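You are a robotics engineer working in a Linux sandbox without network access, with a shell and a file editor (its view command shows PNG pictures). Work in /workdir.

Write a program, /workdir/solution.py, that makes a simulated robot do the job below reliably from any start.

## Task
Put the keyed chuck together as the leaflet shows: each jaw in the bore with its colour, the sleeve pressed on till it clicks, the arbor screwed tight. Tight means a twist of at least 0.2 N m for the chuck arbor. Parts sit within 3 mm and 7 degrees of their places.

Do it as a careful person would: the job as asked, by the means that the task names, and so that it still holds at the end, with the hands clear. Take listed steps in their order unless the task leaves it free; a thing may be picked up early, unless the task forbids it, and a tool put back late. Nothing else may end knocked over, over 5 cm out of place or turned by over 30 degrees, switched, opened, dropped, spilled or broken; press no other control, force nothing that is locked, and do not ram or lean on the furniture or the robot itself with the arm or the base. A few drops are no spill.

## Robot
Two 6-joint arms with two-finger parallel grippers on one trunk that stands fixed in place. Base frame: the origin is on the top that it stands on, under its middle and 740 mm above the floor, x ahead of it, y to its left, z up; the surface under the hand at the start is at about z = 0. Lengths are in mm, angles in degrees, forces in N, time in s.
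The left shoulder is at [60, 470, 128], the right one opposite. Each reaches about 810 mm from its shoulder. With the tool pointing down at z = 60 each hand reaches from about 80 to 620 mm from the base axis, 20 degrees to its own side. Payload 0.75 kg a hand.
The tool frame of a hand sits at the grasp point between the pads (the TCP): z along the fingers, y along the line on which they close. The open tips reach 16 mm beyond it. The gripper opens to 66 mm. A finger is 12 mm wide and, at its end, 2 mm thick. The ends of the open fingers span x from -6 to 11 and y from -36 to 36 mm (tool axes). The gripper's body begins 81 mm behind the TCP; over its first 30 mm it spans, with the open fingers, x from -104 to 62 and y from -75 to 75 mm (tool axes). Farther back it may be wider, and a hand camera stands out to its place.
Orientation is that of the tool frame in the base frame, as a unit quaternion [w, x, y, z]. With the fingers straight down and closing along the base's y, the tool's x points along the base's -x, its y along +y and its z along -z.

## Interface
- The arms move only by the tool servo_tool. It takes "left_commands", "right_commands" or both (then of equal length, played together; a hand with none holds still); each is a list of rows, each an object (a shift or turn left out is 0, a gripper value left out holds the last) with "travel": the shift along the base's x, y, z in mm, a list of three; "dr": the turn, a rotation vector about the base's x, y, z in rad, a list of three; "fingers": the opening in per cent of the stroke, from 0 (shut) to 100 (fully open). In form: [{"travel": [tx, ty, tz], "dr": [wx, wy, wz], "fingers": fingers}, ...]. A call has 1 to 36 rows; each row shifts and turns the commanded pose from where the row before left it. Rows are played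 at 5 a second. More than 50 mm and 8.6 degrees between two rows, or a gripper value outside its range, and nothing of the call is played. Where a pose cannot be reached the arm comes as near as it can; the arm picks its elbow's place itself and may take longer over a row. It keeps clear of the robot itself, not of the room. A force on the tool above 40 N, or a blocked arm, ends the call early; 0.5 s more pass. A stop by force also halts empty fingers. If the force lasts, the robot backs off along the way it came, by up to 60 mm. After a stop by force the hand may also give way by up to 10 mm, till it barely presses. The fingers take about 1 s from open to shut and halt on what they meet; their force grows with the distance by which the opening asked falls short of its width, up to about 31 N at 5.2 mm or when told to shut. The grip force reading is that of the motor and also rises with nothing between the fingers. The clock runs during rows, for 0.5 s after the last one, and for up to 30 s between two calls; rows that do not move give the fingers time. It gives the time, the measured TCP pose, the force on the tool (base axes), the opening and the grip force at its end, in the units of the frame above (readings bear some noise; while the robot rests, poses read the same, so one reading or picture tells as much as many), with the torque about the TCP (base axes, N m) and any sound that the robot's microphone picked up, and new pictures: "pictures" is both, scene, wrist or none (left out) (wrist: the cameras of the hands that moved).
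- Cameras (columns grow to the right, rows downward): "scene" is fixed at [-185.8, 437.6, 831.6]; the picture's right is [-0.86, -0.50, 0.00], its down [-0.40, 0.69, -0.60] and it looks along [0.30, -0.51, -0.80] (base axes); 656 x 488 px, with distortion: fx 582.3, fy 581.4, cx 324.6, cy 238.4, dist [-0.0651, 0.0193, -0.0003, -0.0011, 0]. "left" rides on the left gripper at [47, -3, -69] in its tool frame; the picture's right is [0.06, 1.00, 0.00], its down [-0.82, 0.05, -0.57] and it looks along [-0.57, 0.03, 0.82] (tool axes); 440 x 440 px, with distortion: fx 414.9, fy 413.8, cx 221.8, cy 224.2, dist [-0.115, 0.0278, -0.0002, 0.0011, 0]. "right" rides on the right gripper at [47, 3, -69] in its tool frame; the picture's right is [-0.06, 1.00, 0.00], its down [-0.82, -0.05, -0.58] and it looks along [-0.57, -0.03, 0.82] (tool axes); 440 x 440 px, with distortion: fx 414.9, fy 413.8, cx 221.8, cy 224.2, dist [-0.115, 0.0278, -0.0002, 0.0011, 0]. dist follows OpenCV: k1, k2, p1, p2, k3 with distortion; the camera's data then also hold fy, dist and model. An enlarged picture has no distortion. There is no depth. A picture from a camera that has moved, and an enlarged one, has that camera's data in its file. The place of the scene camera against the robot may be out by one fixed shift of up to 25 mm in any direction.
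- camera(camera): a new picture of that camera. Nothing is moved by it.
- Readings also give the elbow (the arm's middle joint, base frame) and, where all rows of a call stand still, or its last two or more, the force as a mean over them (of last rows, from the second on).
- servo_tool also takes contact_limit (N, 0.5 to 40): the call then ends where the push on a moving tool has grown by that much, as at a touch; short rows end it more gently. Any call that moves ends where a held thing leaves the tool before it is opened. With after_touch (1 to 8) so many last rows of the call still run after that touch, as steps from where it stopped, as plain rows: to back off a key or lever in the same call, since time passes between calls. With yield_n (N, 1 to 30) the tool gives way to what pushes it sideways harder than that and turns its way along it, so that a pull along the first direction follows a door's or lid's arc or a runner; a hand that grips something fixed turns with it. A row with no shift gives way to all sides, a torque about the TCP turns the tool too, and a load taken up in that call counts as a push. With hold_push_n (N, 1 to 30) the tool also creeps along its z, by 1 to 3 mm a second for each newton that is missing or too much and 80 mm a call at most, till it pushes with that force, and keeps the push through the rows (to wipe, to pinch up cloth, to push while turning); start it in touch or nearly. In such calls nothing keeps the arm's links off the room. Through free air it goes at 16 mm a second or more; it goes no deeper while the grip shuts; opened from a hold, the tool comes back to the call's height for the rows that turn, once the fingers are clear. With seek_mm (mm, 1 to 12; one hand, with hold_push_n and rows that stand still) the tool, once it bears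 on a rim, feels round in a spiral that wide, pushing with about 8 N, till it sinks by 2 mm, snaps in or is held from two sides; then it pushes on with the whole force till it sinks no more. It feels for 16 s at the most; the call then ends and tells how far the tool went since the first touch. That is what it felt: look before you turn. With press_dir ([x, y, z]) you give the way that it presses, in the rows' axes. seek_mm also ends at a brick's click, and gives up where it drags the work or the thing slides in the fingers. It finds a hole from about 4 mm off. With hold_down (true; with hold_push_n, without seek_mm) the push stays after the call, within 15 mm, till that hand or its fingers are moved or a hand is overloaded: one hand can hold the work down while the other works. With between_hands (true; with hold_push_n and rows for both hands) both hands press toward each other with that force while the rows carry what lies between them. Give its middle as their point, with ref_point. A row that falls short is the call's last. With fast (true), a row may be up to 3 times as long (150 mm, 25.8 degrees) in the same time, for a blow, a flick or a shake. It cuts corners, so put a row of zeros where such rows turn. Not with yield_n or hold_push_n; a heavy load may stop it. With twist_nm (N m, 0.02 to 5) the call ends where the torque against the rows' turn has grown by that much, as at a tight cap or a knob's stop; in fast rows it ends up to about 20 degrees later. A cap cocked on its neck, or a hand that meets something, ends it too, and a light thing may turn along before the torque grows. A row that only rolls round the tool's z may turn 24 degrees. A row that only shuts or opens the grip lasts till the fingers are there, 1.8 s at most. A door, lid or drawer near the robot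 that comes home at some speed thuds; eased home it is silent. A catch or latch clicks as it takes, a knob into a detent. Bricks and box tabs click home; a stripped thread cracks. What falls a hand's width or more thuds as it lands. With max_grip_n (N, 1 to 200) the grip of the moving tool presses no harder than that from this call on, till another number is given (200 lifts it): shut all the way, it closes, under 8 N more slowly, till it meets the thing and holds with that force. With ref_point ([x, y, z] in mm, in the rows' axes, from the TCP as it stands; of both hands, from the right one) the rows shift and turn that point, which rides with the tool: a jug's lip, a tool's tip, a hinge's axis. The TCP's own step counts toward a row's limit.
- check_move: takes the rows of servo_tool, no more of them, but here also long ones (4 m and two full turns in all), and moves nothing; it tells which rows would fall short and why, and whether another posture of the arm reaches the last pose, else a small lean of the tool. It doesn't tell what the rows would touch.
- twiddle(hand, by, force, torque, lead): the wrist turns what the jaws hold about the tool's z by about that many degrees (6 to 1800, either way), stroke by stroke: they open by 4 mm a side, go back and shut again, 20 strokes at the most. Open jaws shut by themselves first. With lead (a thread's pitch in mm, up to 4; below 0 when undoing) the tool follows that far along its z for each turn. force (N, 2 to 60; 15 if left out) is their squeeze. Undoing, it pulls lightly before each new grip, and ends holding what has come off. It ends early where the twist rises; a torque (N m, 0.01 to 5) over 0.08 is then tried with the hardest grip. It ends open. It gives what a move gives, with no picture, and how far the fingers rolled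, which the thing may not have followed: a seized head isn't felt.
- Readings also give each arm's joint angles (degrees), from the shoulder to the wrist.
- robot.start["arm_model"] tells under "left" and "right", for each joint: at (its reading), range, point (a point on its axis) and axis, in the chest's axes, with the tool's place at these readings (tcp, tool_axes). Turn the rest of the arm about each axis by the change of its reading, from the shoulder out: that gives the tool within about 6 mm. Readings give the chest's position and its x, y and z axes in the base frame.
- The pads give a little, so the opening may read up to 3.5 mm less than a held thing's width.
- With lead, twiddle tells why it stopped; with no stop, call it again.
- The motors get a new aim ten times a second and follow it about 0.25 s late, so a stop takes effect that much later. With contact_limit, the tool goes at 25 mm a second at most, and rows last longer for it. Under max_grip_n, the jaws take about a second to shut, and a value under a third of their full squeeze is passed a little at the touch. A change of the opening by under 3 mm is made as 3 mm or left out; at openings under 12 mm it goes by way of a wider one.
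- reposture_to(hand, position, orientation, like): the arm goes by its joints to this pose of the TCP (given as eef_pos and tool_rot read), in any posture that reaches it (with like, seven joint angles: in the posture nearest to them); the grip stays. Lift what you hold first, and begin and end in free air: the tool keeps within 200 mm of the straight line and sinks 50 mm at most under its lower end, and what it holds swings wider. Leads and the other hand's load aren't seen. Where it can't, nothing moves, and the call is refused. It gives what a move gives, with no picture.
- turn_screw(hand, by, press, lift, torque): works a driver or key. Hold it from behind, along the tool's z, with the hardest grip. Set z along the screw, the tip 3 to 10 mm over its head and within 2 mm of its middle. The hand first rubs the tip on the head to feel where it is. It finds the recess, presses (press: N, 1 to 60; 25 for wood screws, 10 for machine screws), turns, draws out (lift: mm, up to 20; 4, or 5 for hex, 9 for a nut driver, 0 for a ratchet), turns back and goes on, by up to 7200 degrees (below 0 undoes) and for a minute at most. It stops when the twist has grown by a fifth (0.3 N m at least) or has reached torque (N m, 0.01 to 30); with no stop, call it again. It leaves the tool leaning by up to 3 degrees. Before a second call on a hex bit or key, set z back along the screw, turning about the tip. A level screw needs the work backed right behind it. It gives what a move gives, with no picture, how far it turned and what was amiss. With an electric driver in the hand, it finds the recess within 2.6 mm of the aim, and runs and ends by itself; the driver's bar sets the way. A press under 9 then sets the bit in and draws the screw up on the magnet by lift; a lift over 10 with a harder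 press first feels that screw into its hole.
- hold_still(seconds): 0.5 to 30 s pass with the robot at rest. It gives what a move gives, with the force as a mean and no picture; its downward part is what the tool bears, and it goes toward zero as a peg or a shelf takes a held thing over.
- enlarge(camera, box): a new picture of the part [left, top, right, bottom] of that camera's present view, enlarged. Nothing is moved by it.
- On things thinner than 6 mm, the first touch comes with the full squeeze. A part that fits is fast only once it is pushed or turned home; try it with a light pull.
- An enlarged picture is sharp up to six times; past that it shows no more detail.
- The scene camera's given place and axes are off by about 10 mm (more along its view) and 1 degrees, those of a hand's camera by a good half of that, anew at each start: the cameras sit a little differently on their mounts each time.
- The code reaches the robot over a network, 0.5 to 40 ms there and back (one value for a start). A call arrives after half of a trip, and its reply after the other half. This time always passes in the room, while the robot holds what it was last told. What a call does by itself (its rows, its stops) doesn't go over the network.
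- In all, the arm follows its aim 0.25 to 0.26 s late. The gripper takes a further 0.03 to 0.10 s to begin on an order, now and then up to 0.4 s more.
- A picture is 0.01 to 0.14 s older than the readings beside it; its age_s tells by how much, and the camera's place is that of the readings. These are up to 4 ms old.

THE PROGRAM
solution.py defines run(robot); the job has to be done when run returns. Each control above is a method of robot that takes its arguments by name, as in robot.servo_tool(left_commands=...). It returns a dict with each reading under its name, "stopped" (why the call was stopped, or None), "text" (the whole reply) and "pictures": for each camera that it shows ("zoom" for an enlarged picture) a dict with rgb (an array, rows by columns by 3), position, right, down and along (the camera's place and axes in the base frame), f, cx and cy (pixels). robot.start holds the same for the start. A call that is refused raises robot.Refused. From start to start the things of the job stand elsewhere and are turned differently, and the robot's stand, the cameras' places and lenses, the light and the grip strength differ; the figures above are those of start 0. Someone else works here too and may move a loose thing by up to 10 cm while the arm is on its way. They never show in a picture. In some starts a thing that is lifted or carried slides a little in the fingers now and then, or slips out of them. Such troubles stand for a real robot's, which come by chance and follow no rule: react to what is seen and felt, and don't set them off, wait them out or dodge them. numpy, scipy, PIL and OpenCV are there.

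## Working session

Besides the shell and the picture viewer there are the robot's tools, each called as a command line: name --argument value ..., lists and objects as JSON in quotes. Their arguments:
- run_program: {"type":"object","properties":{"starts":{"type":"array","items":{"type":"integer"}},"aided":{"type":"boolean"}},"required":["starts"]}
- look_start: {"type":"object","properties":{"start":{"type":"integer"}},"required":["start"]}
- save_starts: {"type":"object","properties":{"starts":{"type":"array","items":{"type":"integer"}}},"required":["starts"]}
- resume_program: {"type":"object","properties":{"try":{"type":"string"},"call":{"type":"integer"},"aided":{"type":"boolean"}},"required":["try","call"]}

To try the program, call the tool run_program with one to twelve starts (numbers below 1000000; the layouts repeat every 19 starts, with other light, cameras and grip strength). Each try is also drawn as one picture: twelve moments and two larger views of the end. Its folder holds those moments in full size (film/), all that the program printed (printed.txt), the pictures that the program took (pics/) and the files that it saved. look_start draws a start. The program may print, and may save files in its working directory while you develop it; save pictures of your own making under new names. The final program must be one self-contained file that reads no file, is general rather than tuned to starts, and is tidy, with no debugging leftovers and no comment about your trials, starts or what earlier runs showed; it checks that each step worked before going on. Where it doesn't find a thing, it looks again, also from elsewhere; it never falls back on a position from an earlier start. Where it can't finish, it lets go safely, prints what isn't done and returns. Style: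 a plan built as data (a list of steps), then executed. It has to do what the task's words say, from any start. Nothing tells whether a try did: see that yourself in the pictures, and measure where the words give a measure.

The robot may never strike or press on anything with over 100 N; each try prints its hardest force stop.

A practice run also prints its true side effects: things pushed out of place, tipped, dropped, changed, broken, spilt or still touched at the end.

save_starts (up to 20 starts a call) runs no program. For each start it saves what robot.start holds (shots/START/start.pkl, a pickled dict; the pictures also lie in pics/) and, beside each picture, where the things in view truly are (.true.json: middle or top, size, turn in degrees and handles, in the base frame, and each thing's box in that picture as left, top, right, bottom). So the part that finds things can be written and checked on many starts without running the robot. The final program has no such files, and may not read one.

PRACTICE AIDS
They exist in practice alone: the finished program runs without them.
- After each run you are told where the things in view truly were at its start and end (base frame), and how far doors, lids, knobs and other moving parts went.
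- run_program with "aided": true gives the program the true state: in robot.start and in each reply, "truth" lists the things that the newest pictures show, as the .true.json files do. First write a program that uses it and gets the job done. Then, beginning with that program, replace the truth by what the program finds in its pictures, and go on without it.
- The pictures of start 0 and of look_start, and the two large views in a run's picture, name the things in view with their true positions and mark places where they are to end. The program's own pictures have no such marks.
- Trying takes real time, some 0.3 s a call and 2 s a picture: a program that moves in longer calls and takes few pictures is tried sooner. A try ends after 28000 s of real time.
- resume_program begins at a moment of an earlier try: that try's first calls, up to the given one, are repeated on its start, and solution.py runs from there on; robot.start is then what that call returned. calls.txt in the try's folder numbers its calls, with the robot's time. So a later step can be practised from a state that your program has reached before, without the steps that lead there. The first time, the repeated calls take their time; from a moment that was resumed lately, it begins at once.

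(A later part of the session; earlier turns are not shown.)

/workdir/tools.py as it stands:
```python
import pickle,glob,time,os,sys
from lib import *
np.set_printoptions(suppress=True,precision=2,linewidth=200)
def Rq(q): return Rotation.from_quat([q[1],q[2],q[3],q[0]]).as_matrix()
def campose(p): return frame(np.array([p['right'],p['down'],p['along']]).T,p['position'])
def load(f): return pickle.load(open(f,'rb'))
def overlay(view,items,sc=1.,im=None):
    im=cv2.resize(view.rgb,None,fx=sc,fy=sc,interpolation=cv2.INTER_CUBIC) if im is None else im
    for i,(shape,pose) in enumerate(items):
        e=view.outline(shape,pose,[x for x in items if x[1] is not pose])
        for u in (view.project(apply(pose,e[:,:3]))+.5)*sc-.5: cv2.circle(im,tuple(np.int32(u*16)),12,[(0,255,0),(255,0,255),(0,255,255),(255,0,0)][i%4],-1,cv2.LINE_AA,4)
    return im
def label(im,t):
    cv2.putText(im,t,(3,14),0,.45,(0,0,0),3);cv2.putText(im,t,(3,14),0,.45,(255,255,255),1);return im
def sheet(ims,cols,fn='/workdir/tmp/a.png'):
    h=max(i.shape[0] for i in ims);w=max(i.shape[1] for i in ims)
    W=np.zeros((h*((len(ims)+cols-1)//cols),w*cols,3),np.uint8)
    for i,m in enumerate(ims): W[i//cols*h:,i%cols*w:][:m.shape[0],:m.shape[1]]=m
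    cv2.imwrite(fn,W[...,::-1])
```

```bash
cd /workdir && ls && wc -l src/*.py && cat solution.py && cat devrun.py && cat build.py
```

```text
__pycache__
an1.py
an10.py
an11.py
an12.py
an13.py
an14.py
an15.py
an16.py
an17.py
an18.py
an2.py
an3.py
an4.py
an5.py
an6.py
an7.py
an8.py
an9.py
build.py
dev.py
devrun.py
ed.py
geo1.py
geo2.py
geo3.py
geo4.py
geo5.py
geo6.py
lib.py
mont.py
o
pics
runs
shots
show.py
solution.py
src
start0
survey.py
t.py
tmp
tools.py
   88 src/a_base.py
  241 src/b_shapes.py
  279 src/c_vision.py
  148 src/d_model.py
   80 src/e_find.py
  164 src/f_hand.py
  235 src/g_world.py
  333 src/h_job.py
 1568 total
import sys; sys.path.insert(0,'/workdir')
from devrun import *
@guard
def run(robot):
    job=Job(robot);job.survey();job.find_parts();checkpoint(job,'survey');w=job.world
    for part in w.parts[:5]:
        hand=job.hands['left']
        for k in range(3):
          try:
            job.locate(part)
            job.pick(hand,part,seat_costs(w,hand,part,part.grasps)[0]+[g.cost for g in part.grasps]);break
          except Trouble: pass
        if 'second' in part.name: part.way[-1]=shift(4.5,0,1.5)
        home=job.lower(hand,part)
        job.let_go(hand,w.body@part.seat);part.on_body=part.seat
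        checkpoint(job,part.name.split()[0])
    h=hand
    poses=np.array([w.body@shift(0,0,COLLAR+6)@turn(Z,a)@turn(Y,p)@DOWN@shift(0,0,-12.5) for a in (90,270,60,120,240,300) for p in range(-40,41,5)])
    cost=pose_costs(w,h,poses,(66,52),*w.parts[3:5],need=.2)+3*(1+poses[:,2,2])+np.repeat([0,0,1,1,1,1],17)
    g=poses[cost.argmin()];log('nut',cost.min(),gp(g))
    job.go(h,g@shift(0,0,-30),66);h.spread(66);body=job.see_body(h.look());g=body@inv(w.body)@g
    h.play(h.straight(g),pace=6);h.settle(g,within=.9,weights=(1,1,1));h.squeeze(10);h.look();h.spread(62);job.withdraw(h)
    job.see_body(job.look_at(h,apply(w.body,70*Z),150,12,(),[BODY]));log(tr('split nut'))
    checkpoint(job,'nut')
    part=w.parts[5];h=job.hands['right'];job.locate(part)
    job.pick(h,part,seat_costs(w,h,part,part.grasps)[0]+[g.cost for g in part.grasps])
    checkpoint(job,'sleeve_held')
    home=job.lower(h,part);h.look();log(tr('knurled'))
    checkpoint(job,'sleeve_low')
"dev wrapper: tracing, overlays, checkpoints"
import sys,os,time,pickle,traceback,re
sys.path.insert(0,'/workdir')
import lib
from tools import *
T0=time.time()
class S: f=None;calls=0;nv=0;robot=None;truth=None;clock=0;job=None;cpu=0
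def log(*a):
    print(f'[{S.calls} {S.clock:.0f}s]',*[f'{x:.2f}' if isinstance(x,float) else x for x in a],file=S.f,flush=True)
class Tap:
    def __init__(s,robot): s.r=robot;s.start=robot.start;s.Refused=robot.Refused
    def __getattr__(s,k):
        f=getattr(s.r,k)
        def g(**kw):
            r=f(**kw);S.calls+=1;S.clock=r.get('clock',S.clock)
            if r.get('truth'): S.truth=r['truth']
            if k not in('camera','enlarge'):
                x=[l[:260] for l in r['text'].split('\n') if not re.match('(left_|right_|chest|clock|right joints|left joints)',l)]
                if x or r['stopped']: log('  !!',r['stopped'] or '',*x)
            return r
        return g
def tr(name,truth=None): return [t for t in (truth or S.truth or []) if name in t['name']]
def pp(p): return f'{p[:3,3].round(1)} t{angle(p[:3,2],Z):.0f}@{heading(p[:3,2]):.0f} x{heading(p[:3,0]):.0f}' if p is not None else 'None'
def gp(p): return f'{p[:3,3].round(1)} lean{angle(p[:3,2],-Z):.0f}@{heading(-p[:3,2]):.0f} y{heading(p[:3,1]):.0f}'
def wrapm(cls,name,after=None,before=None):
    f=getattr(cls,name)
    def g(*a,**k):
        if before: before(*a,**k)
        r=f(*a,**k)
        if after: after(r,*a,**k)
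        return r
    setattr(cls,name,g)
def nm(shape):
    for n in('BODY','HALF','SLEEVE','RING','ARBOR','LEAFLET','JAW_BOARD','SLEEVE_BOARD'):
        v=getattr(lib,n)
        if v.reach==shape.reach and len(v.curves)==len(shape.curves): return n
    return 'JAW' if shape.skin else 'FING'
def keep(view,*a,**k):
    S.nv+=1;view.n=S.nv;view.call=S.calls
    pickle.dump(dict(pic=view.picture,q=view.q,hand=view.hand.name,width=view.width,pose=view.pose,grip=view.grip,truth=S.truth,call=S.calls),open(f'v{S.nv:03d}.pkl','wb'))
FITS=[];SENDS=[]
def fitted(m,views,shape,pose,*a,**k):
    who=sys._getframe(2).f_code.co_name
    if who.startswith('find') or who[0]=='<' or who=='scan': return
    note(m,views,shape,pose,who)
def note(m,views,shape,pose,who):
    d=apply(m.pose,shape.middle)-apply(pose,shape.middle)
    log(f'   fit {who} {nm(shape)} v{[v.n for v in views]} sh{m.share:.2f} p{m.paint:.2f} n{m.count} d{d.round(1)} r{np.degrees(rotvec(m.pose@inv(pose))).round(1)}')
    for v in views: FITS.append((v.n,nm(shape),inv(v.pose)@m.pose,who))
    pickle.dump(FITS,open('fits.pkl','wb'))
def found(ms,chart,shape,poses,covers,merit,*a,**k):
    views=chart.views
    log('   found',nm(shape),*[f'{merit(m):.2f} {apply(m.pose,shape.middle).round()} t{angle(m.pose[:3,2],Z):.0f};' for m in ms[:3]])
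    if ms:
        for v in views: FITS.append((v.n,nm(shape),inv(v.pose)@ms[0].pose,'find'))
        pickle.dump(FITS,open('fits.pkl','wb'))
def install():
    wrapm(lib.Hand,'look',keep);wrapm(lib,'fit',fitted);wrapm(lib,'find_part',found)
    wrapm(lib,'find_flat',lambda m,views,shape,*a:log('flat',nm(shape),m.share,pp(m.pose)))
    wrapm(lib,'find_fingers',lambda r,p,mount,w:log('fingers',r[1],step_of(r[0]@inv(mount))*[57,57,57,1,1,1]))
    wrapm(lib,'find_body',lambda m,v,*a:log('   find_body',v.n,m and f'{m.share:.2f} {pp(m.pose)}'))
    wrapm(lib.Calibration,'surprise',lambda r,*a:log('   surprise',r) if r>4 else 0)
    wrapm(lib.Calibration,'new_place',lambda r,c,p:log('   new place',r,pp(p)))
    def b(h,pose,point=(0,0,10),*a,**k): S.m0=h.miss(pose,point);S.c0=S.calls
    wrapm(lib.Hand,'settle',lambda r,h,pose,point=(0,0,10),*a,**k:log('   settle',S.m0.round(1),'->',h.miss(pose,point).round(1),f'{gap(pose,h.pose)[1]:.1f}deg in',S.calls-S.c0),b)
    wrapm(lib.Hand,'squeeze',lambda r,h,f:log('   squeezed',h.width,h.reply[h.name+'_grip_force'],gp(h.pose),'q',h.q.round()))
    for n in [n for n in vars(lib.Job) if n[0]!='_' and n not in('go','park','look_at','overviews','see_body','see_hold','find_leaflet','update','withdraw','nearer_hand','sweep','body_covers','sight_body','aim','present','approach','examine','slide_in')]:
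        wrapm(lib.Job,n,None,lambda j,*a,n=n,**k:log(n,*[getattr(x,'name','') for x in a],f'cpu{time.process_time():.0f}'))
    def sb(h,commands,*a,**k): S.q0=h.q.copy();S.u0=h.slack.copy()
    def sa(r,h,commands,*a,**k):
        if len(commands):
            SENDS.append(dict(h=h.name,q0=S.q0,u0=S.u0,cmd=np.array(commands),q=h.q.copy(),ok=r,who=sys._getframe(3).f_code.co_name,call=S.calls,J=np.delete(h.reply[h.name+'_joint angles'],2),P=lib.read_pose(h.reply,h.name),F=h.reply[h.name+'_contact_force'],T=h.reply[h.name+'_ft_torque']));pickle.dump(SENDS,open('sends.pkl','wb'))
    wrapm(lib.Hand,'send',sa,sb)
    wrapm(lib.Job,'slide_in',lambda r,j,h,near,home,f:log('   slide_in',r,h.miss(home,h.hold[:3,3]).round(1),f'{gap(home,h.pose)[1]:.1f}deg'))
    def T(self,*a): Exception.__init__(self,*a);log('TROUBLE',*a)
    lib.Trouble.__init__=T
def begin(robot):
    S.f=open('out.txt','w');S.truth=S.truth0=robot.start.get('truth');install();S.robot=Tap(robot);return S.robot
class P(pickle.Pickler):
    def persistent_id(s,o):
        if o is S.robot: return 'robot'
        for n in('BODY','HALF','SLEEVE','RING','ARBOR','LEAFLET','JAW_BOARD','SLEEVE_BOARD'):
            if o is getattr(lib,n): return n
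class AnyGrasp:
    def __new__(c,*a): return lib.Grasp(*a) if len(a)==len(lib.Grasp._fields) else lib.Grasp(*[None]*len(lib.Grasp._fields))
class U(pickle.Unpickler):
    def find_class(s,m,n):
        if n=='Grasp': return AnyGrasp
        return super().find_class(m,n)
    def persistent_load(s,p): return S.robot if p=='robot' else getattr(lib,p)
def checkpoint(job,name):
    for vs in job.overview.values():
        for v in vs: v.__dict__.pop('facing',0);v.__dict__.pop('paints',0)
    P(open(f'ck_{name}.pkl','wb')).dump((job,S.calls,S.nv));log('CHECKPOINT',name)
def restore(path):
    job,S.calls,S.nv=U(open('/workdir/runs/'+path,'rb')).load()
    for old,new in zip(job.world.parts,lib.make_parts()):
        for k in('shape','grasps','seats','way','force','spins','play','push'): setattr(old,k,getattr(new,k))
        for k,v in vars(new).items(): old.__dict__.setdefault(k,v)
    for h in job.hands.values(): h.read(S.robot.start)
    return job
TN={'red jaw':'red chuck jaw','yellow jaw':'yellow chuck jaw','blue jaw':'blue chuck jaw','first nut half':'split nut half','second nut half':'split nut half','sleeve':'knurled sleeve','back ring':'back ring','arbor':'chuck arbor'}
def seed(job,truth):
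    "rough poses from the truth"
    for p in job.world.parts:
        t=tr(TN[p.name],truth)[-1 if 'second' in p.name else 0]
        b=tr('jaw board' if p.side=='left' else 'sleeve board',truth)[0];off=job.world.fixed[p.side+' board'][1][:2,3]-b['centre'][:2]
        R=turn(Z,t['yaw'])@turn(X,t['tilt'])
        p.pose=shift(np.r_[off,0]+t['centre'])@R@shift(-p.shape.middle)
def guard(f):
    def run(robot):
        try: f(begin(robot))
        except Exception: log(traceback.format_exc());print(traceback.format_exc()[-120:])
        log('end real',time.time()-T0,'cpu',time.process_time())
    return run
import glob,sys
src=''.join(open(f).read() for f in sorted(glob.glob('/workdir/src/[a-z]_*.py')))
open('/workdir/lib.py','w').write(src)
if len(sys.argv)>1: open('/workdir/solution.py','w').write(src)
```

```bash
cd /workdir && cat src/a_base.py src/b_shapes.py src/f_hand.py
```

```text
"""Assembles the keyed chuck: jaws, split nut halves, sleeve, back ring and arbor.

Poses are 4 x 4 matrices, lengths are in mm and angles in degrees unless a name says otherwise.
"""
import collections
import contextlib
import copy
import functools
import itertools

import cv2
import numpy as np
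from scipy.optimize import least_squares
from scipy.spatial.transform import Rotation

# ---------------------------------------------------------------- rigid motions

X, Y, Z = np.eye(3)
inv = np.linalg.inv
norm = np.linalg.norm


def unit(v):
    return v / (norm(v, axis=-1, keepdims=True) + 1e-12)


def rotation(vector):
    """Rotation matrix of a rotation vector in rad."""
    return cv2.Rodrigues(np.array(vector, float))[0]


def rotvec(matrix):
    return Rotation.from_matrix(matrix[:3, :3]).as_rotvec()


def frame(rot=np.eye(3), at=(0, 0, 0)):
    pose = np.eye(4)
    pose[:3, :3], pose[:3, 3] = rot, at
    return pose


def shift(*offset):
    return frame(at=np.ravel(offset))


def turn(axis, degrees, about=(0, 0, 0)):
    rot = rotation(np.radians(degrees) * np.asarray(axis))
    return frame(rot, about - rot @ about)


def motion(step):
    """The pose of a small step: rotation vector in rad, then shift."""
    return frame(rotation(step[:3]), step[3:6])


def step_of(pose):
    return np.r_[rotvec(pose), pose[:3, 3]]


def apply(pose, points):
    return np.asarray(points, float) @ pose[:3, :3].T + pose[:3, 3]


def angle(a, b):
    return np.degrees(np.arccos(np.clip(np.dot(unit(a), unit(b)), -1, 1)))


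def heading(v):
    return np.degrees(np.arctan2(v[1], v[0]))


def wrap(degrees, period=360):
    return (degrees + period / 2) % period - period / 2


def align(a, b):
    """The smallest turn that takes direction a to direction b."""
    axis = np.cross(a, b)
    return turn(unit(axis) if norm(axis) > 1e-9 else unit(np.cross(a, (1, 2, 3))), angle(a, b))


def blend(a, b, share):
    return frame(rotation(share * rotvec(b @ inv(a))) @ a[:3, :3], a[:3, 3] + share * (b[:3, 3] - a[:3, 3]))


def gap(a, b):
    """Distance and angle between two poses."""
    return norm(a[:3, 3] - b[:3, 3]), np.degrees(norm(rotvec(a @ inv(b))))


# ---------------------------------------------------------------- shapes
# An edge is a row of six numbers: a point and the direction of the edge there.


def circle(radius, z, centre=(0, 0), span=360, pitch=2.2):
    count = max(12, int(np.radians(span) * radius / pitch))
    a = np.radians((np.arange(count) + .5) / count * span - span / 2)
    return np.c_[centre[0] + radius * np.cos(a), centre[1] + radius * np.sin(a), 0 * a + z, -np.sin(a), np.cos(a), 0 * a]


def line(a, b, pitch=2.2):
    a, b = np.array(a, float), np.array(b, float)
    count = max(2, int(norm(b - a) / pitch))
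    return np.c_[a + (np.arange(count)[:, None] + .5) / count * (b - a), np.tile(unit(b - a), (count, 1))]


def polygon(corners, pitch=2.2):
    return np.vstack([line(corners[i - 1], corners[i], pitch) for i in range(len(corners))])


def rectangle(x0, x1, y0, y1, z, pitch=2.2):
    return polygon([(x0, y0, z), (x1, y0, z), (x1, y1, z), (x0, y1, z)], pitch)


def lattice(*ranges):
    return np.stack(np.meshgrid(*ranges, indexing='ij'), -1).reshape(-1, len(ranges))


def rings(*spots, span=360, pitch=3):
    """Points on circles given as (radius, z)."""
    return np.vstack([circle(r, z, span=span, pitch=pitch)[:, :3] for r, z in spots])


def placed(pose, edges):
    return np.c_[apply(pose, edges[:, :3]), edges[:, 3:] @ pose[:3, :3].T]


class Lathe:
    """A solid turned about z from a closed (radius, z) profile; with `cut`, only its part at x > cut."""

    def __init__(self, profile, cut=None):
        self.profile, self.cut = np.array(profile, float), cut
        self.low = np.array([0, self.profile[:, 1].min()]) - 12
        mask = np.zeros(np.int32((self.profile.max(0) + 12 - self.low) * 10)[::-1], np.uint8)
        for side in (1, -1):
            cv2.fillPoly(mask, [np.int32(np.round((self.profile * (side, 1) - self.low) * 10))], 1)
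        self.field = (cv2.distanceTransform(1 - mask, cv2.DIST_L2, 5) - cv2.distanceTransform(mask, cv2.DIST_L2, 5)) / 10

    def distance(self, p):
        r, z = (np.hypot(p[..., 0], p[..., 1]) - self.low[0]) * 10 + .5, (p[..., 2] - self.low[1]) * 10 + .5
        i, j = np.clip(z, 0, len(self.field) - 1), np.minimum(r, self.field.shape[1] - 1)
        d, beyond = self.field[i.astype(int), j.astype(int)], np.hypot(z - i, r - j) / 10
        d = np.where(beyond > 0, np.maximum(d, beyond + 12), d)
        return d if self.cut is None else np.maximum(d, self.cut - p[..., 0])

    def points(self):
        rim = np.vstack([line((*a, 0), (*b, 0), 4)[:, :2] for a, b in zip(self.profile, np.roll(self.profile, 1, 0)) if a[0] + b[0]])
        spots = [spot for spot in np.r_[self.profile, rim[::2]] if spot[0] > 0]
        return rings(*spots, span=360 if self.cut is None else 184, pitch=4)


class Block:
    def __init__(self, x0, x1, y0, y1, z0, z1):
        self.low, self.high = np.array([x0, y0, z0], float), np.array([x1, y1, z1], float)

    def distance(self, p):
        d = np.maximum(self.low - p, p - self.high)
        return norm(np.maximum(d, 0), axis=-1) + np.minimum(d.max(-1), 0)

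    def points(self, pitch=18):
        points = lattice(*(np.linspace(a, b, 2 + int((b - a) / pitch)) for a, b in zip(self.low, self.high)))
        return points[self.distance(points) > -.01]


class Wedge:
    """A convex solid from faces given as (outward normal, point)."""

    def __init__(self, faces):
        self.normals = unit(np.array([normal for normal, _ in faces], float))
        self.levels = (self.normals * [point for _, point in faces]).sum(1)

    def distance(self, p):
        return (p @ self.normals.T - self.levels).max(-1)


class Shape:
    """Edges to be matched in pictures, round walls that give outlines, and solids that hide and collide.

    `skin` lists points by their paint; `grain` holds edges that are there in kind but not in a known place.
    """

    def __init__(self, curves, walls, solids, middle, reach, skin=None, grain=()):
        self.curves, self.grain = np.vstack([np.zeros((0, 6)), *curves]), np.vstack([np.zeros((0, 6)), *grain])
        self.walls, self.solids, self.skin = walls, solids, skin or {}
        self.middle, self.reach = np.array(middle, float), reach
        self.round = isinstance(solids[0], Lathe) and solids[0].cut is None and len(solids) == 1

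    def points(self):
        return np.vstack([solid.points() for solid in self.solids])

    def distance(self, points):
        return np.min([solid.distance(points) for solid in self.solids], axis=0)

    def edges(self, eye):
        found = [self.curves]
        for r0, z0, r1, z1 in self.walls:
            facing = (r0 + (r1 - r0) / (z1 - z0) * (eye[2] - z0)) / (np.hypot(*eye[:2]) + 1e-9)
            for side in (1, -1) if abs(facing) < 1 else ():
                a = np.arctan2(eye[1], eye[0]) + side * np.arccos(facing)
                c, s = np.cos(a), np.sin(a)
                if self.solids[0].cut is None or c > .03:
                    found.append(line((r0 * c, r0 * s, z0), (r1 * c, r1 * s, z1), 1.4))
        return np.vstack(found)

    def hides(self, points, eye):
        """Which of the points (own frame) cannot be seen from the eye."""
        way = unit(eye - points)
        along = ((self.middle - points) * way).sum(1)
        half = np.sqrt(np.maximum(self.reach ** 2 - norm(self.middle - points, axis=1) ** 2 + along ** 2, 0))
        t, end = np.maximum(along - half, .4), np.minimum(along + half, norm(eye - points, axis=1))
        hidden = np.zeros(len(points), bool)
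        live = np.flatnonzero((half > 0) & (t < end))
        while len(live):
            d = self.distance(points[live] + way[live] * t[live, None])
            hidden[live[d < -.25]] = True
            t[live] += np.maximum(d + .25, np.clip(t[live] / 25, .5, 2))
            live = live[(d >= -.25) & (t[live] < end[live])]
        return hidden


# The chuck body's frame: the origin on the table under its axis, the red bore towards +y.
STAND_TOP, FLANGE, COLLAR, SHOULDER, SPIGOT = 19.85, 56.8, 62.0, 95.85, 100.5
BORE_RADIUS, BORE_LEAN, DOT_RADIUS = 13.65, 13.5, 39.1
BORES = {'red': 90, 'yellow': 210, 'blue': 330}


def body_shape():
    curves = [rectangle(-54, 54, -49.1, 49.1, STAND_TOP, 4), circle(24.35, COLLAR), circle(27.45, FLANGE), circle(27.45, 54.1, pitch=4),
              circle(11.93, SHOULDER), circle(7.86, SPIGOT, pitch=1.6), circle(5.1, SPIGOT, pitch=1.2)]
    skin = {}
    for colour, azimuth in BORES.items():
        marks = [circle(5.5, STAND_TOP, (DOT_RADIUS, 0), pitch=1.2), rectangle(19.8, 24.2, -3.2, 3.2, COLLAR, 1.2),
                 circle(4.96, COLLAR, (BORE_RADIUS, 0))]
        curves += [placed(turn(Z, azimuth), mark) for mark in marks]
        skin[colour] = apply(turn(Z, azimuth), rings((3, STAND_TOP)) + X * DOT_RADIUS)
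    profile = [(0, 19), (24.9, 19), (24.9, 45), (19.6, 45), (19.6, 54.1), (27.45, 54.1), (27.45, FLANGE), (24.35, FLANGE),
               (24.35, COLLAR), (7.6, COLLAR), (11.93, 79.6), (11.93, SHOULDER), (7.86, SHOULDER), (7.86, SPIGOT), (0, SPIGOT)]
    walls = [(11.93, 79.6, 11.93, SHOULDER), (7.6, COLLAR, 11.93, 79.6), (24.9, STAND_TOP, 24.9, 45)]
    solids = [Lathe(profile), Block(-54, 54, -49.1, 49.1, 0, STAND_TOP), Block(-4, 4, -33, -24, 27, 36)]
    return Shape(curves, walls, solids, (0, 0, 25), 80, skin)


def jaw_shape(colour):
    curves = [circle(4.2, 54, pitch=.9), circle(4.5, 38.7, pitch=1.4)]
    walls = [(4.5, 38.7, 4.5, 53.6), (4.35, 12, 4.35, 38.7), (1.8, 1, 4.35, 9)]
    solid = Lathe([(0, 0), (1.5, 0), (4.4, 9), (4.4, 38.7), (4.5, 38.7), (4.5, 53.6), (4.2, 54), (0, 54)])
    skin = {colour: rings((2, 54), (4.5, 51), (4.5, 47), (4.5, 42)), 'grey': rings((4.4, 34), (4.4, 28))}
    return Shape(curves, walls, [solid], (0, 0, 27), 28, skin)


def half_shape():
    profile, span = [(19.4, 0), (24.5, 0), (24.5, 8.3), (23.6, 10), (21.9, 10)], 176.8
    curves = [circle(r, z, span=span, pitch=pitch) for (r, z), pitch in zip(profile, (1.8, 1.8, 2.5, 3.5, 1.8))]
    curves += [placed(turn(Z, side * span / 2), polygon([(r, 0, z) for r, z in profile], 1)) for side in (1, -1)]
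    skin = {'yellow': rings((22.7, 10), (22, 0), (24.5, 4), (20.6, 4.8), span=170, pitch=4)}
    return Shape(curves, [(24.5, 0, 24.5, 8.3)], [Lathe(profile, .6)], (12.5, 0, 5), 28, skin)


def sleeve_shape():
    curves = [circle(27.2, 37.9, pitch=3), circle(26.25, 39, pitch=3), circle(12.4, 39, pitch=1.5), circle(27.2, 0, pitch=6),
              circle(24.9, 0, pitch=6)]
    solid = Lathe([(24.9, 0), (27.3, 0), (27.3, 37.9), (26.25, 39), (12.4, 39), (12.4, 36), (24.9, 36)])
    skin = {'grey': rings((16, 39), (23, 39), pitch=8), 'dark': rings((27.3, 12), (27.3, 26), pitch=10)}
    return Shape(curves, [(27.4, 5, 27.4, 37)], [solid], (0, 0, 19.5), 34, skin)


def ring_shape():
    curves = [circle(16, 4.6, pitch=1.5), circle(16, .4, pitch=1.5), circle(9.1, 5), circle(8.3, 4.2), circle(9.1, 0), circle(8.3, .8)]
    solid = Lathe([(9.1, 0), (15.6, 0), (16, .4), (16, 4.6), (15.6, 5), (9.1, 5), (8.3, 4.2), (8.3, .8)])
    return Shape(curves, [(16, .4, 16, 4.6)], [solid], (0, 0, 2.5), 17, {'yellow': rings((12.5, 5), (12.5, 0), (16, 2.5), pitch=4)})


def arbor_shape():
    curves = [circle(13, 14, pitch=1.6), circle(13, 30, pitch=1.6), circle(5.6, 66, pitch=1.2), circle(4.3, 0, pitch=1.6),
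              circle(6, 30)]
    walls = [(4.8, 1, 4.8, 14), (13, 14, 13, 30), (6, 30, 6, 65.5)]
    solid = Lathe([(0, 0), (4, 0), (4.8, 1), (4.8, 14), (13, 14), (13, 30), (6, 30), (6, 65.5), (5.5, 66), (0, 66)])
    grain = [line(point, point + 12 * Z, 3) for point in rings((13, 16), pitch=4)]
    skin = {'grey': rings((13, 18), (13, 26), (6, 40), (6, 58), (9.5, 30), pitch=6)}
    return Shape(curves, walls, [solid], (0, 0, 33), 35, skin, grain)


def board_shape(fitting, holes, peg=()):
    x0, x1, y0, y1, _, top = fitting
    curves = [rectangle(-95, 95, -95, 87, 9, 6), rectangle(-95, 95, 87, 95, 25, 6), rectangle(x0, x1, y0, y1, top, 4)]
    solids = [Block(-95, 95, -95, 95, 0, 9), Block(-95, 95, 87, 95, 0, 25), Block(*fitting), *peg]
    return Shape(curves + [circle(5.2, top, hole) for hole in holes], [], solids, (0, 0, 9), 140)


def leaflet_shape():
    foot, knee = np.array([(-210, -96, 0), (210, -96, 0)]), 60 * np.array([0, .577, 1])
    solid = Wedge([((0, -1, .577), foot[0]), (-X, foot[0]), (X, foot[1]), (Z, 265 * Z), (Y, 97 * Y), (-Z, foot[0])])
    return Shape([line(*foot, 5), *(line(end, end + knee, 5) for end in foot)], [], [solid], (0, -96, 0), 400)


def finger_corners(width, depth, side):
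    """The four corners of a finger's cross-section at a depth behind its tip."""
    inner, outer = width / 2 + .07 * depth, width / 2 + min(.25 + .376 * depth, 24)
    return np.array([(x, side * y, TIP - depth) for x in (-5.2 - .287 * depth, 5.2 + .228 * depth) for y in (inner, outer)])


def fingers_shape(width):
    curves, solids = [], []
    for side in (1, -1):
        near, middle, far = (finger_corners(width, depth, side) for depth in (0, 30, 50))
        curves += [line(near[0], near[2], .8), line(near[0], far[0], 1.5), line(near[3], middle[3], 1.5)]
        solids.append(Wedge([(Z, near[0]), (-Z, -70 * Z), ((-1, 0, .287), near[0] - .3 * X), ((1, 0, .228), near[2] + .3 * X),
                             ((0, -side, -.07), near[0] - .3 * side * Y), ((0, side, .376), near[1] + .8 * side * Y)]))
    return Shape(curves, [], solids, (0, 0, 0), 95)


@functools.cache
def hand_points(width):
    """Points on the fingers, and on the bulk behind them, in the grip's frame."""
    fingers = []
    for side, depth in itertools.product((1, -1), (0, 3, 6, 10, 14, 19, 25, 32, 40, 50, 62, 75)):
        corners = finger_corners(width, depth, side) + np.outer([0, 1, 0, 1], side * Y) * max(0, 1.5 - depth / 4)
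        fingers += [corners[:2] + share * (corners[2:] - corners[:2]) for share in np.linspace(0, 1, 3 + depth // 16)]
    bulk = [Block(-32, 30, -77, 77, -112, -72), Block(30, 66, -14, 14, -95, -62), Block(-110, -32, -30, 30, -150, -98),
            Block(-38, 38, -38, 38, -230, -112)]
    return np.vstack(fingers), np.vstack([block.points(24) for block in bulk])


TIP = 16
BODY, HALF, SLEEVE, RING, ARBOR = body_shape(), half_shape(), sleeve_shape(), ring_shape(), arbor_shape()
LEAFLET = leaflet_shape()
JAW_BOARD = board_shape((-70, 70, 30, 60, 0, 31), [])
SLEEVE_BOARD = board_shape((-5, 25, 30, 60, 0, 25), [(10, 45)], [Block(40, 56, -48, -32, 0, 16.5), Block(43, 53, -45, -35, 0, 22)])


# ---------------------------------------------------------------- one arm with its gripper and camera

STROKE = 66
DOWN = frame(np.diag([-1., 1, -1]))


class Trouble(Exception):
    """Something did not go as planned; the step is taken up again from what is seen."""


def read_pose(reply, name):
    w, x, y, z = reply[name + '_tool_rot']
    return frame(Rotation.from_quat([x, y, z, w]).as_matrix(), reply[name + '_eef_pos'])


def camera_pose(picture):
    axes = np.array([picture['right'], picture['down'], picture['along']]).T
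    return frame(Rotation.from_matrix(axes).as_matrix(), picture['position'])


class Hand:
    """Works in true poses of the grip, whose frame is tied to the fingertips as the camera sees them.

    A moving joint trails its command by the friction band; `slack` is how far it trails now.
    """
    SPRINGS, BAND = np.radians([80, 80, 80, 10, 10, 10]), np.array([.15, .64, .3, .2, .22, .15])

    def __init__(self, robot, name):
        self.robot, self.name, self.side = robot, name, SIDES[name]
        mount = inv(read_pose(robot.start, name)) @ camera_pose(robot.start['pictures'][name])
        self.model, self.eye = ArmModel(self.side, mount), mount
        self.slack, self.held, self.hold, self.heard = np.zeros(6), None, None, ''
        self.read(robot.start)

    def read(self, reply):
        self.q = joints_for(self.side, read_pose(reply, self.name))
        self.width, self.reply = reply[self.name + '_width'], reply

    @property
    def pose(self):
        return self.pose_at(self.q)

    def pose_at(self, q):
        return self.model.camera(q) @ inv(self.eye)

    def joints(self, pose):
        return self.model.readings(pose @ self.eye, exact=pose.ndim == 2)

    def reachable(self, pose):
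        """The pose, leant about the fingertips as little as it takes to keep the joints within their ranges."""
        tips = apply(pose, 12 * Z)
        poses = np.array([turn(axis, lean, tips) @ pose for lean in range(9) for axis in (Y, self.side * -X, -Y, self.side * X)])
        return poses[(joint_margin(self.joints(poses)) > -.6).argmax()]

    def slopes(self, point):
        """Turn (rad) and shift of a point of the grip, per degree of each joint."""
        _, frames, axes = chain(self.side, self.q)
        return twists(shift(apply(self.pose, point)), axes, frames[:, :3, 3])

    def send(self, commands, fingers=None, **options):
        """Plays joint commands as rows; tells whether all of them were played."""
        rows, last = [], chain(self.side, self.q + self.slack)[0]
        for command in commands:
            pose = chain(self.side, command)[0]
            distance, degrees = gap(pose, last)
            count = 1 + int(max(distance / 49, degrees / 8.4))
            rows += count * [{'travel': ((pose - last)[:3, 3] / count).tolist(), 'dr': (rotvec(pose @ inv(last)) / count).tolist()}]
            last = pose
        if fingers is not None:
            rows[:1] = [{**(rows[0] if rows else {}), 'fingers': float(np.clip(100 * fingers / STROKE, 0, 100))}]
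        aim = commands[-1] if len(commands) else self.q + self.slack
        for first in range(0, len(rows), 36):
            self.read(self.robot.servo_tool(**{self.name + '_commands': rows[first:first + 36]}, pictures='none', **options))
            self.heard += self.reply['text'].lower()
            if self.reply['stopped'] or 'out of reach' in self.reply['text']:
                self.slack = np.zeros(6)
                return False
        self.slack = aim - self.q
        return True

    def play(self, path, pace=35, touching=False, push=None, **options):
        """Follows joint waypoints at `pace` mm a row, allowing for friction. Unless `touching`, the way is to be free.

        `push` is a (force, point of the grip) that builds up on the way.
        """
        steps, start = [self.q], self.q
        if joint_margin(np.array(path)).min() < min(-1.6, joint_margin(self.q) - .5):
            raise Trouble('a pose is out of reach')
        for goal in path:
            distance, degrees = gap(chain(self.side, steps[-1])[0], chain(self.side, goal)[0])
            count = 1 + int(max(distance, degrees * 5, np.abs(goal - steps[-1]).max() * 5) / pace)
            steps += list(np.linspace(steps[-1], goal, count + 1)[1:])
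        if pace > 10 and len(steps) > 2:
            steps[-1:] = [goal + share * (steps[-2] - goal) for share in (.4, .12, 0)]
        lead, turned, commands = np.zeros(6), self.q, []
        load = np.zeros(6) if push is None else np.degrees(self.slopes(push[1])[3:].T @ push[0]) / 1000 / self.SPRINGS
        for i, q in enumerate(steps[1:], 1):
            moving = np.abs(q - turned) > .04
            lead, turned = np.where(moving, np.sign(q - turned) * self.BAND, lead), np.where(moving, q, turned)
            commands.append(q + lead + load * i / (len(steps) - 1))
        whole = self.send(commands + commands[-1:] * 2 + [goal + load], **options)
        if not touching:
            if not whole:
                raise Trouble('the %s arm was stopped: %s' % (self.name, self.reply['stopped'] or 'out of reach'))
            self.slack = np.clip(self.slack, -self.BAND, self.BAND) / 2 * (np.abs(self.q - start).max() < 3)
        return whole

    def straight(self, *poses, step=8):
        """Joint waypoints along straight lines from here through the poses."""
        path, last = [], self.pose
        for pose in poses:
            count = 1 + int(max(gap(pose, last)) / step)
            path += [self.joints(blend(last, pose, k / count)) for k in range(1, count + 1)]
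            last = pose
        return path

    def miss(self, pose, point):
        return apply(pose, point) - apply(self.pose, point)

    def settle(self, pose, point=(0, 0, 10), within=.6, tries=9, weights=(1, 1, .5)):
        """Nudges the joints till a point of the grip is where the pose puts it; returns how far off it stays.

        A joint that moves at all slips by a little more or less than asked, so as few are moved as will do.
        """
        scale = np.r_[np.degrees([.45] * 3), weights]
        for left in range(tries, -1, -1):
            error = scale * np.r_[rotvec(pose @ inv(self.pose)), self.miss(pose, point)]
            if not left or norm(error[3:]) < within * (1 if left > 3 else 1.5) and norm(error[:3]) < .75:
                return norm(error[3:])
            options, slopes = [], scale[:, None] * self.slopes(point)
            for moved in itertools.islice(itertools.product((0, 1), repeat=6), 1, None):
                some = slopes * moved
                step = np.linalg.solve(some.T @ some + .03 * np.eye(6), some.T @ error)
                options.append((np.sum((error - some @ step) ** 2) + np.sum((.16 * some) ** 2), step.tolist()))
            self.play([self.q + min(options)[1]], pace=9)

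    def relax(self):
        """Takes off whatever push is left."""
        self.send([self.q])

    def take(self, part, grasp, hold):
        self.held, self.grasp, self.hold, self.first_hold, self.clarity = part, grasp, hold, hold, .6

    def spread(self, width):
        self.send([], fingers=width, max_grip_n=200)

    def squeeze(self, force):
        self.send([], fingers=0, max_grip_n=force)

    def look(self):
        picture = self.robot.camera(camera=self.name)['pictures'][self.name]
        view = View(picture, None)
        view.hand, view.picture, view.width = self, picture, self.width
        view.q = joints_for(self.side, camera_pose(picture) @ inv(self.model.mount))
        view.load = self.held and (self.held.shape, self.hold)
        return self.place_view(view)

    def place_view(self, view):
        """Sets a view's pose and covers by what is now known of the arm."""
        view.grip = self.pose_at(view.q)
        view.pose, view.covers = view.grip @ self.eye, [(fingers_shape(view.width), view.grip)]
        return view
```

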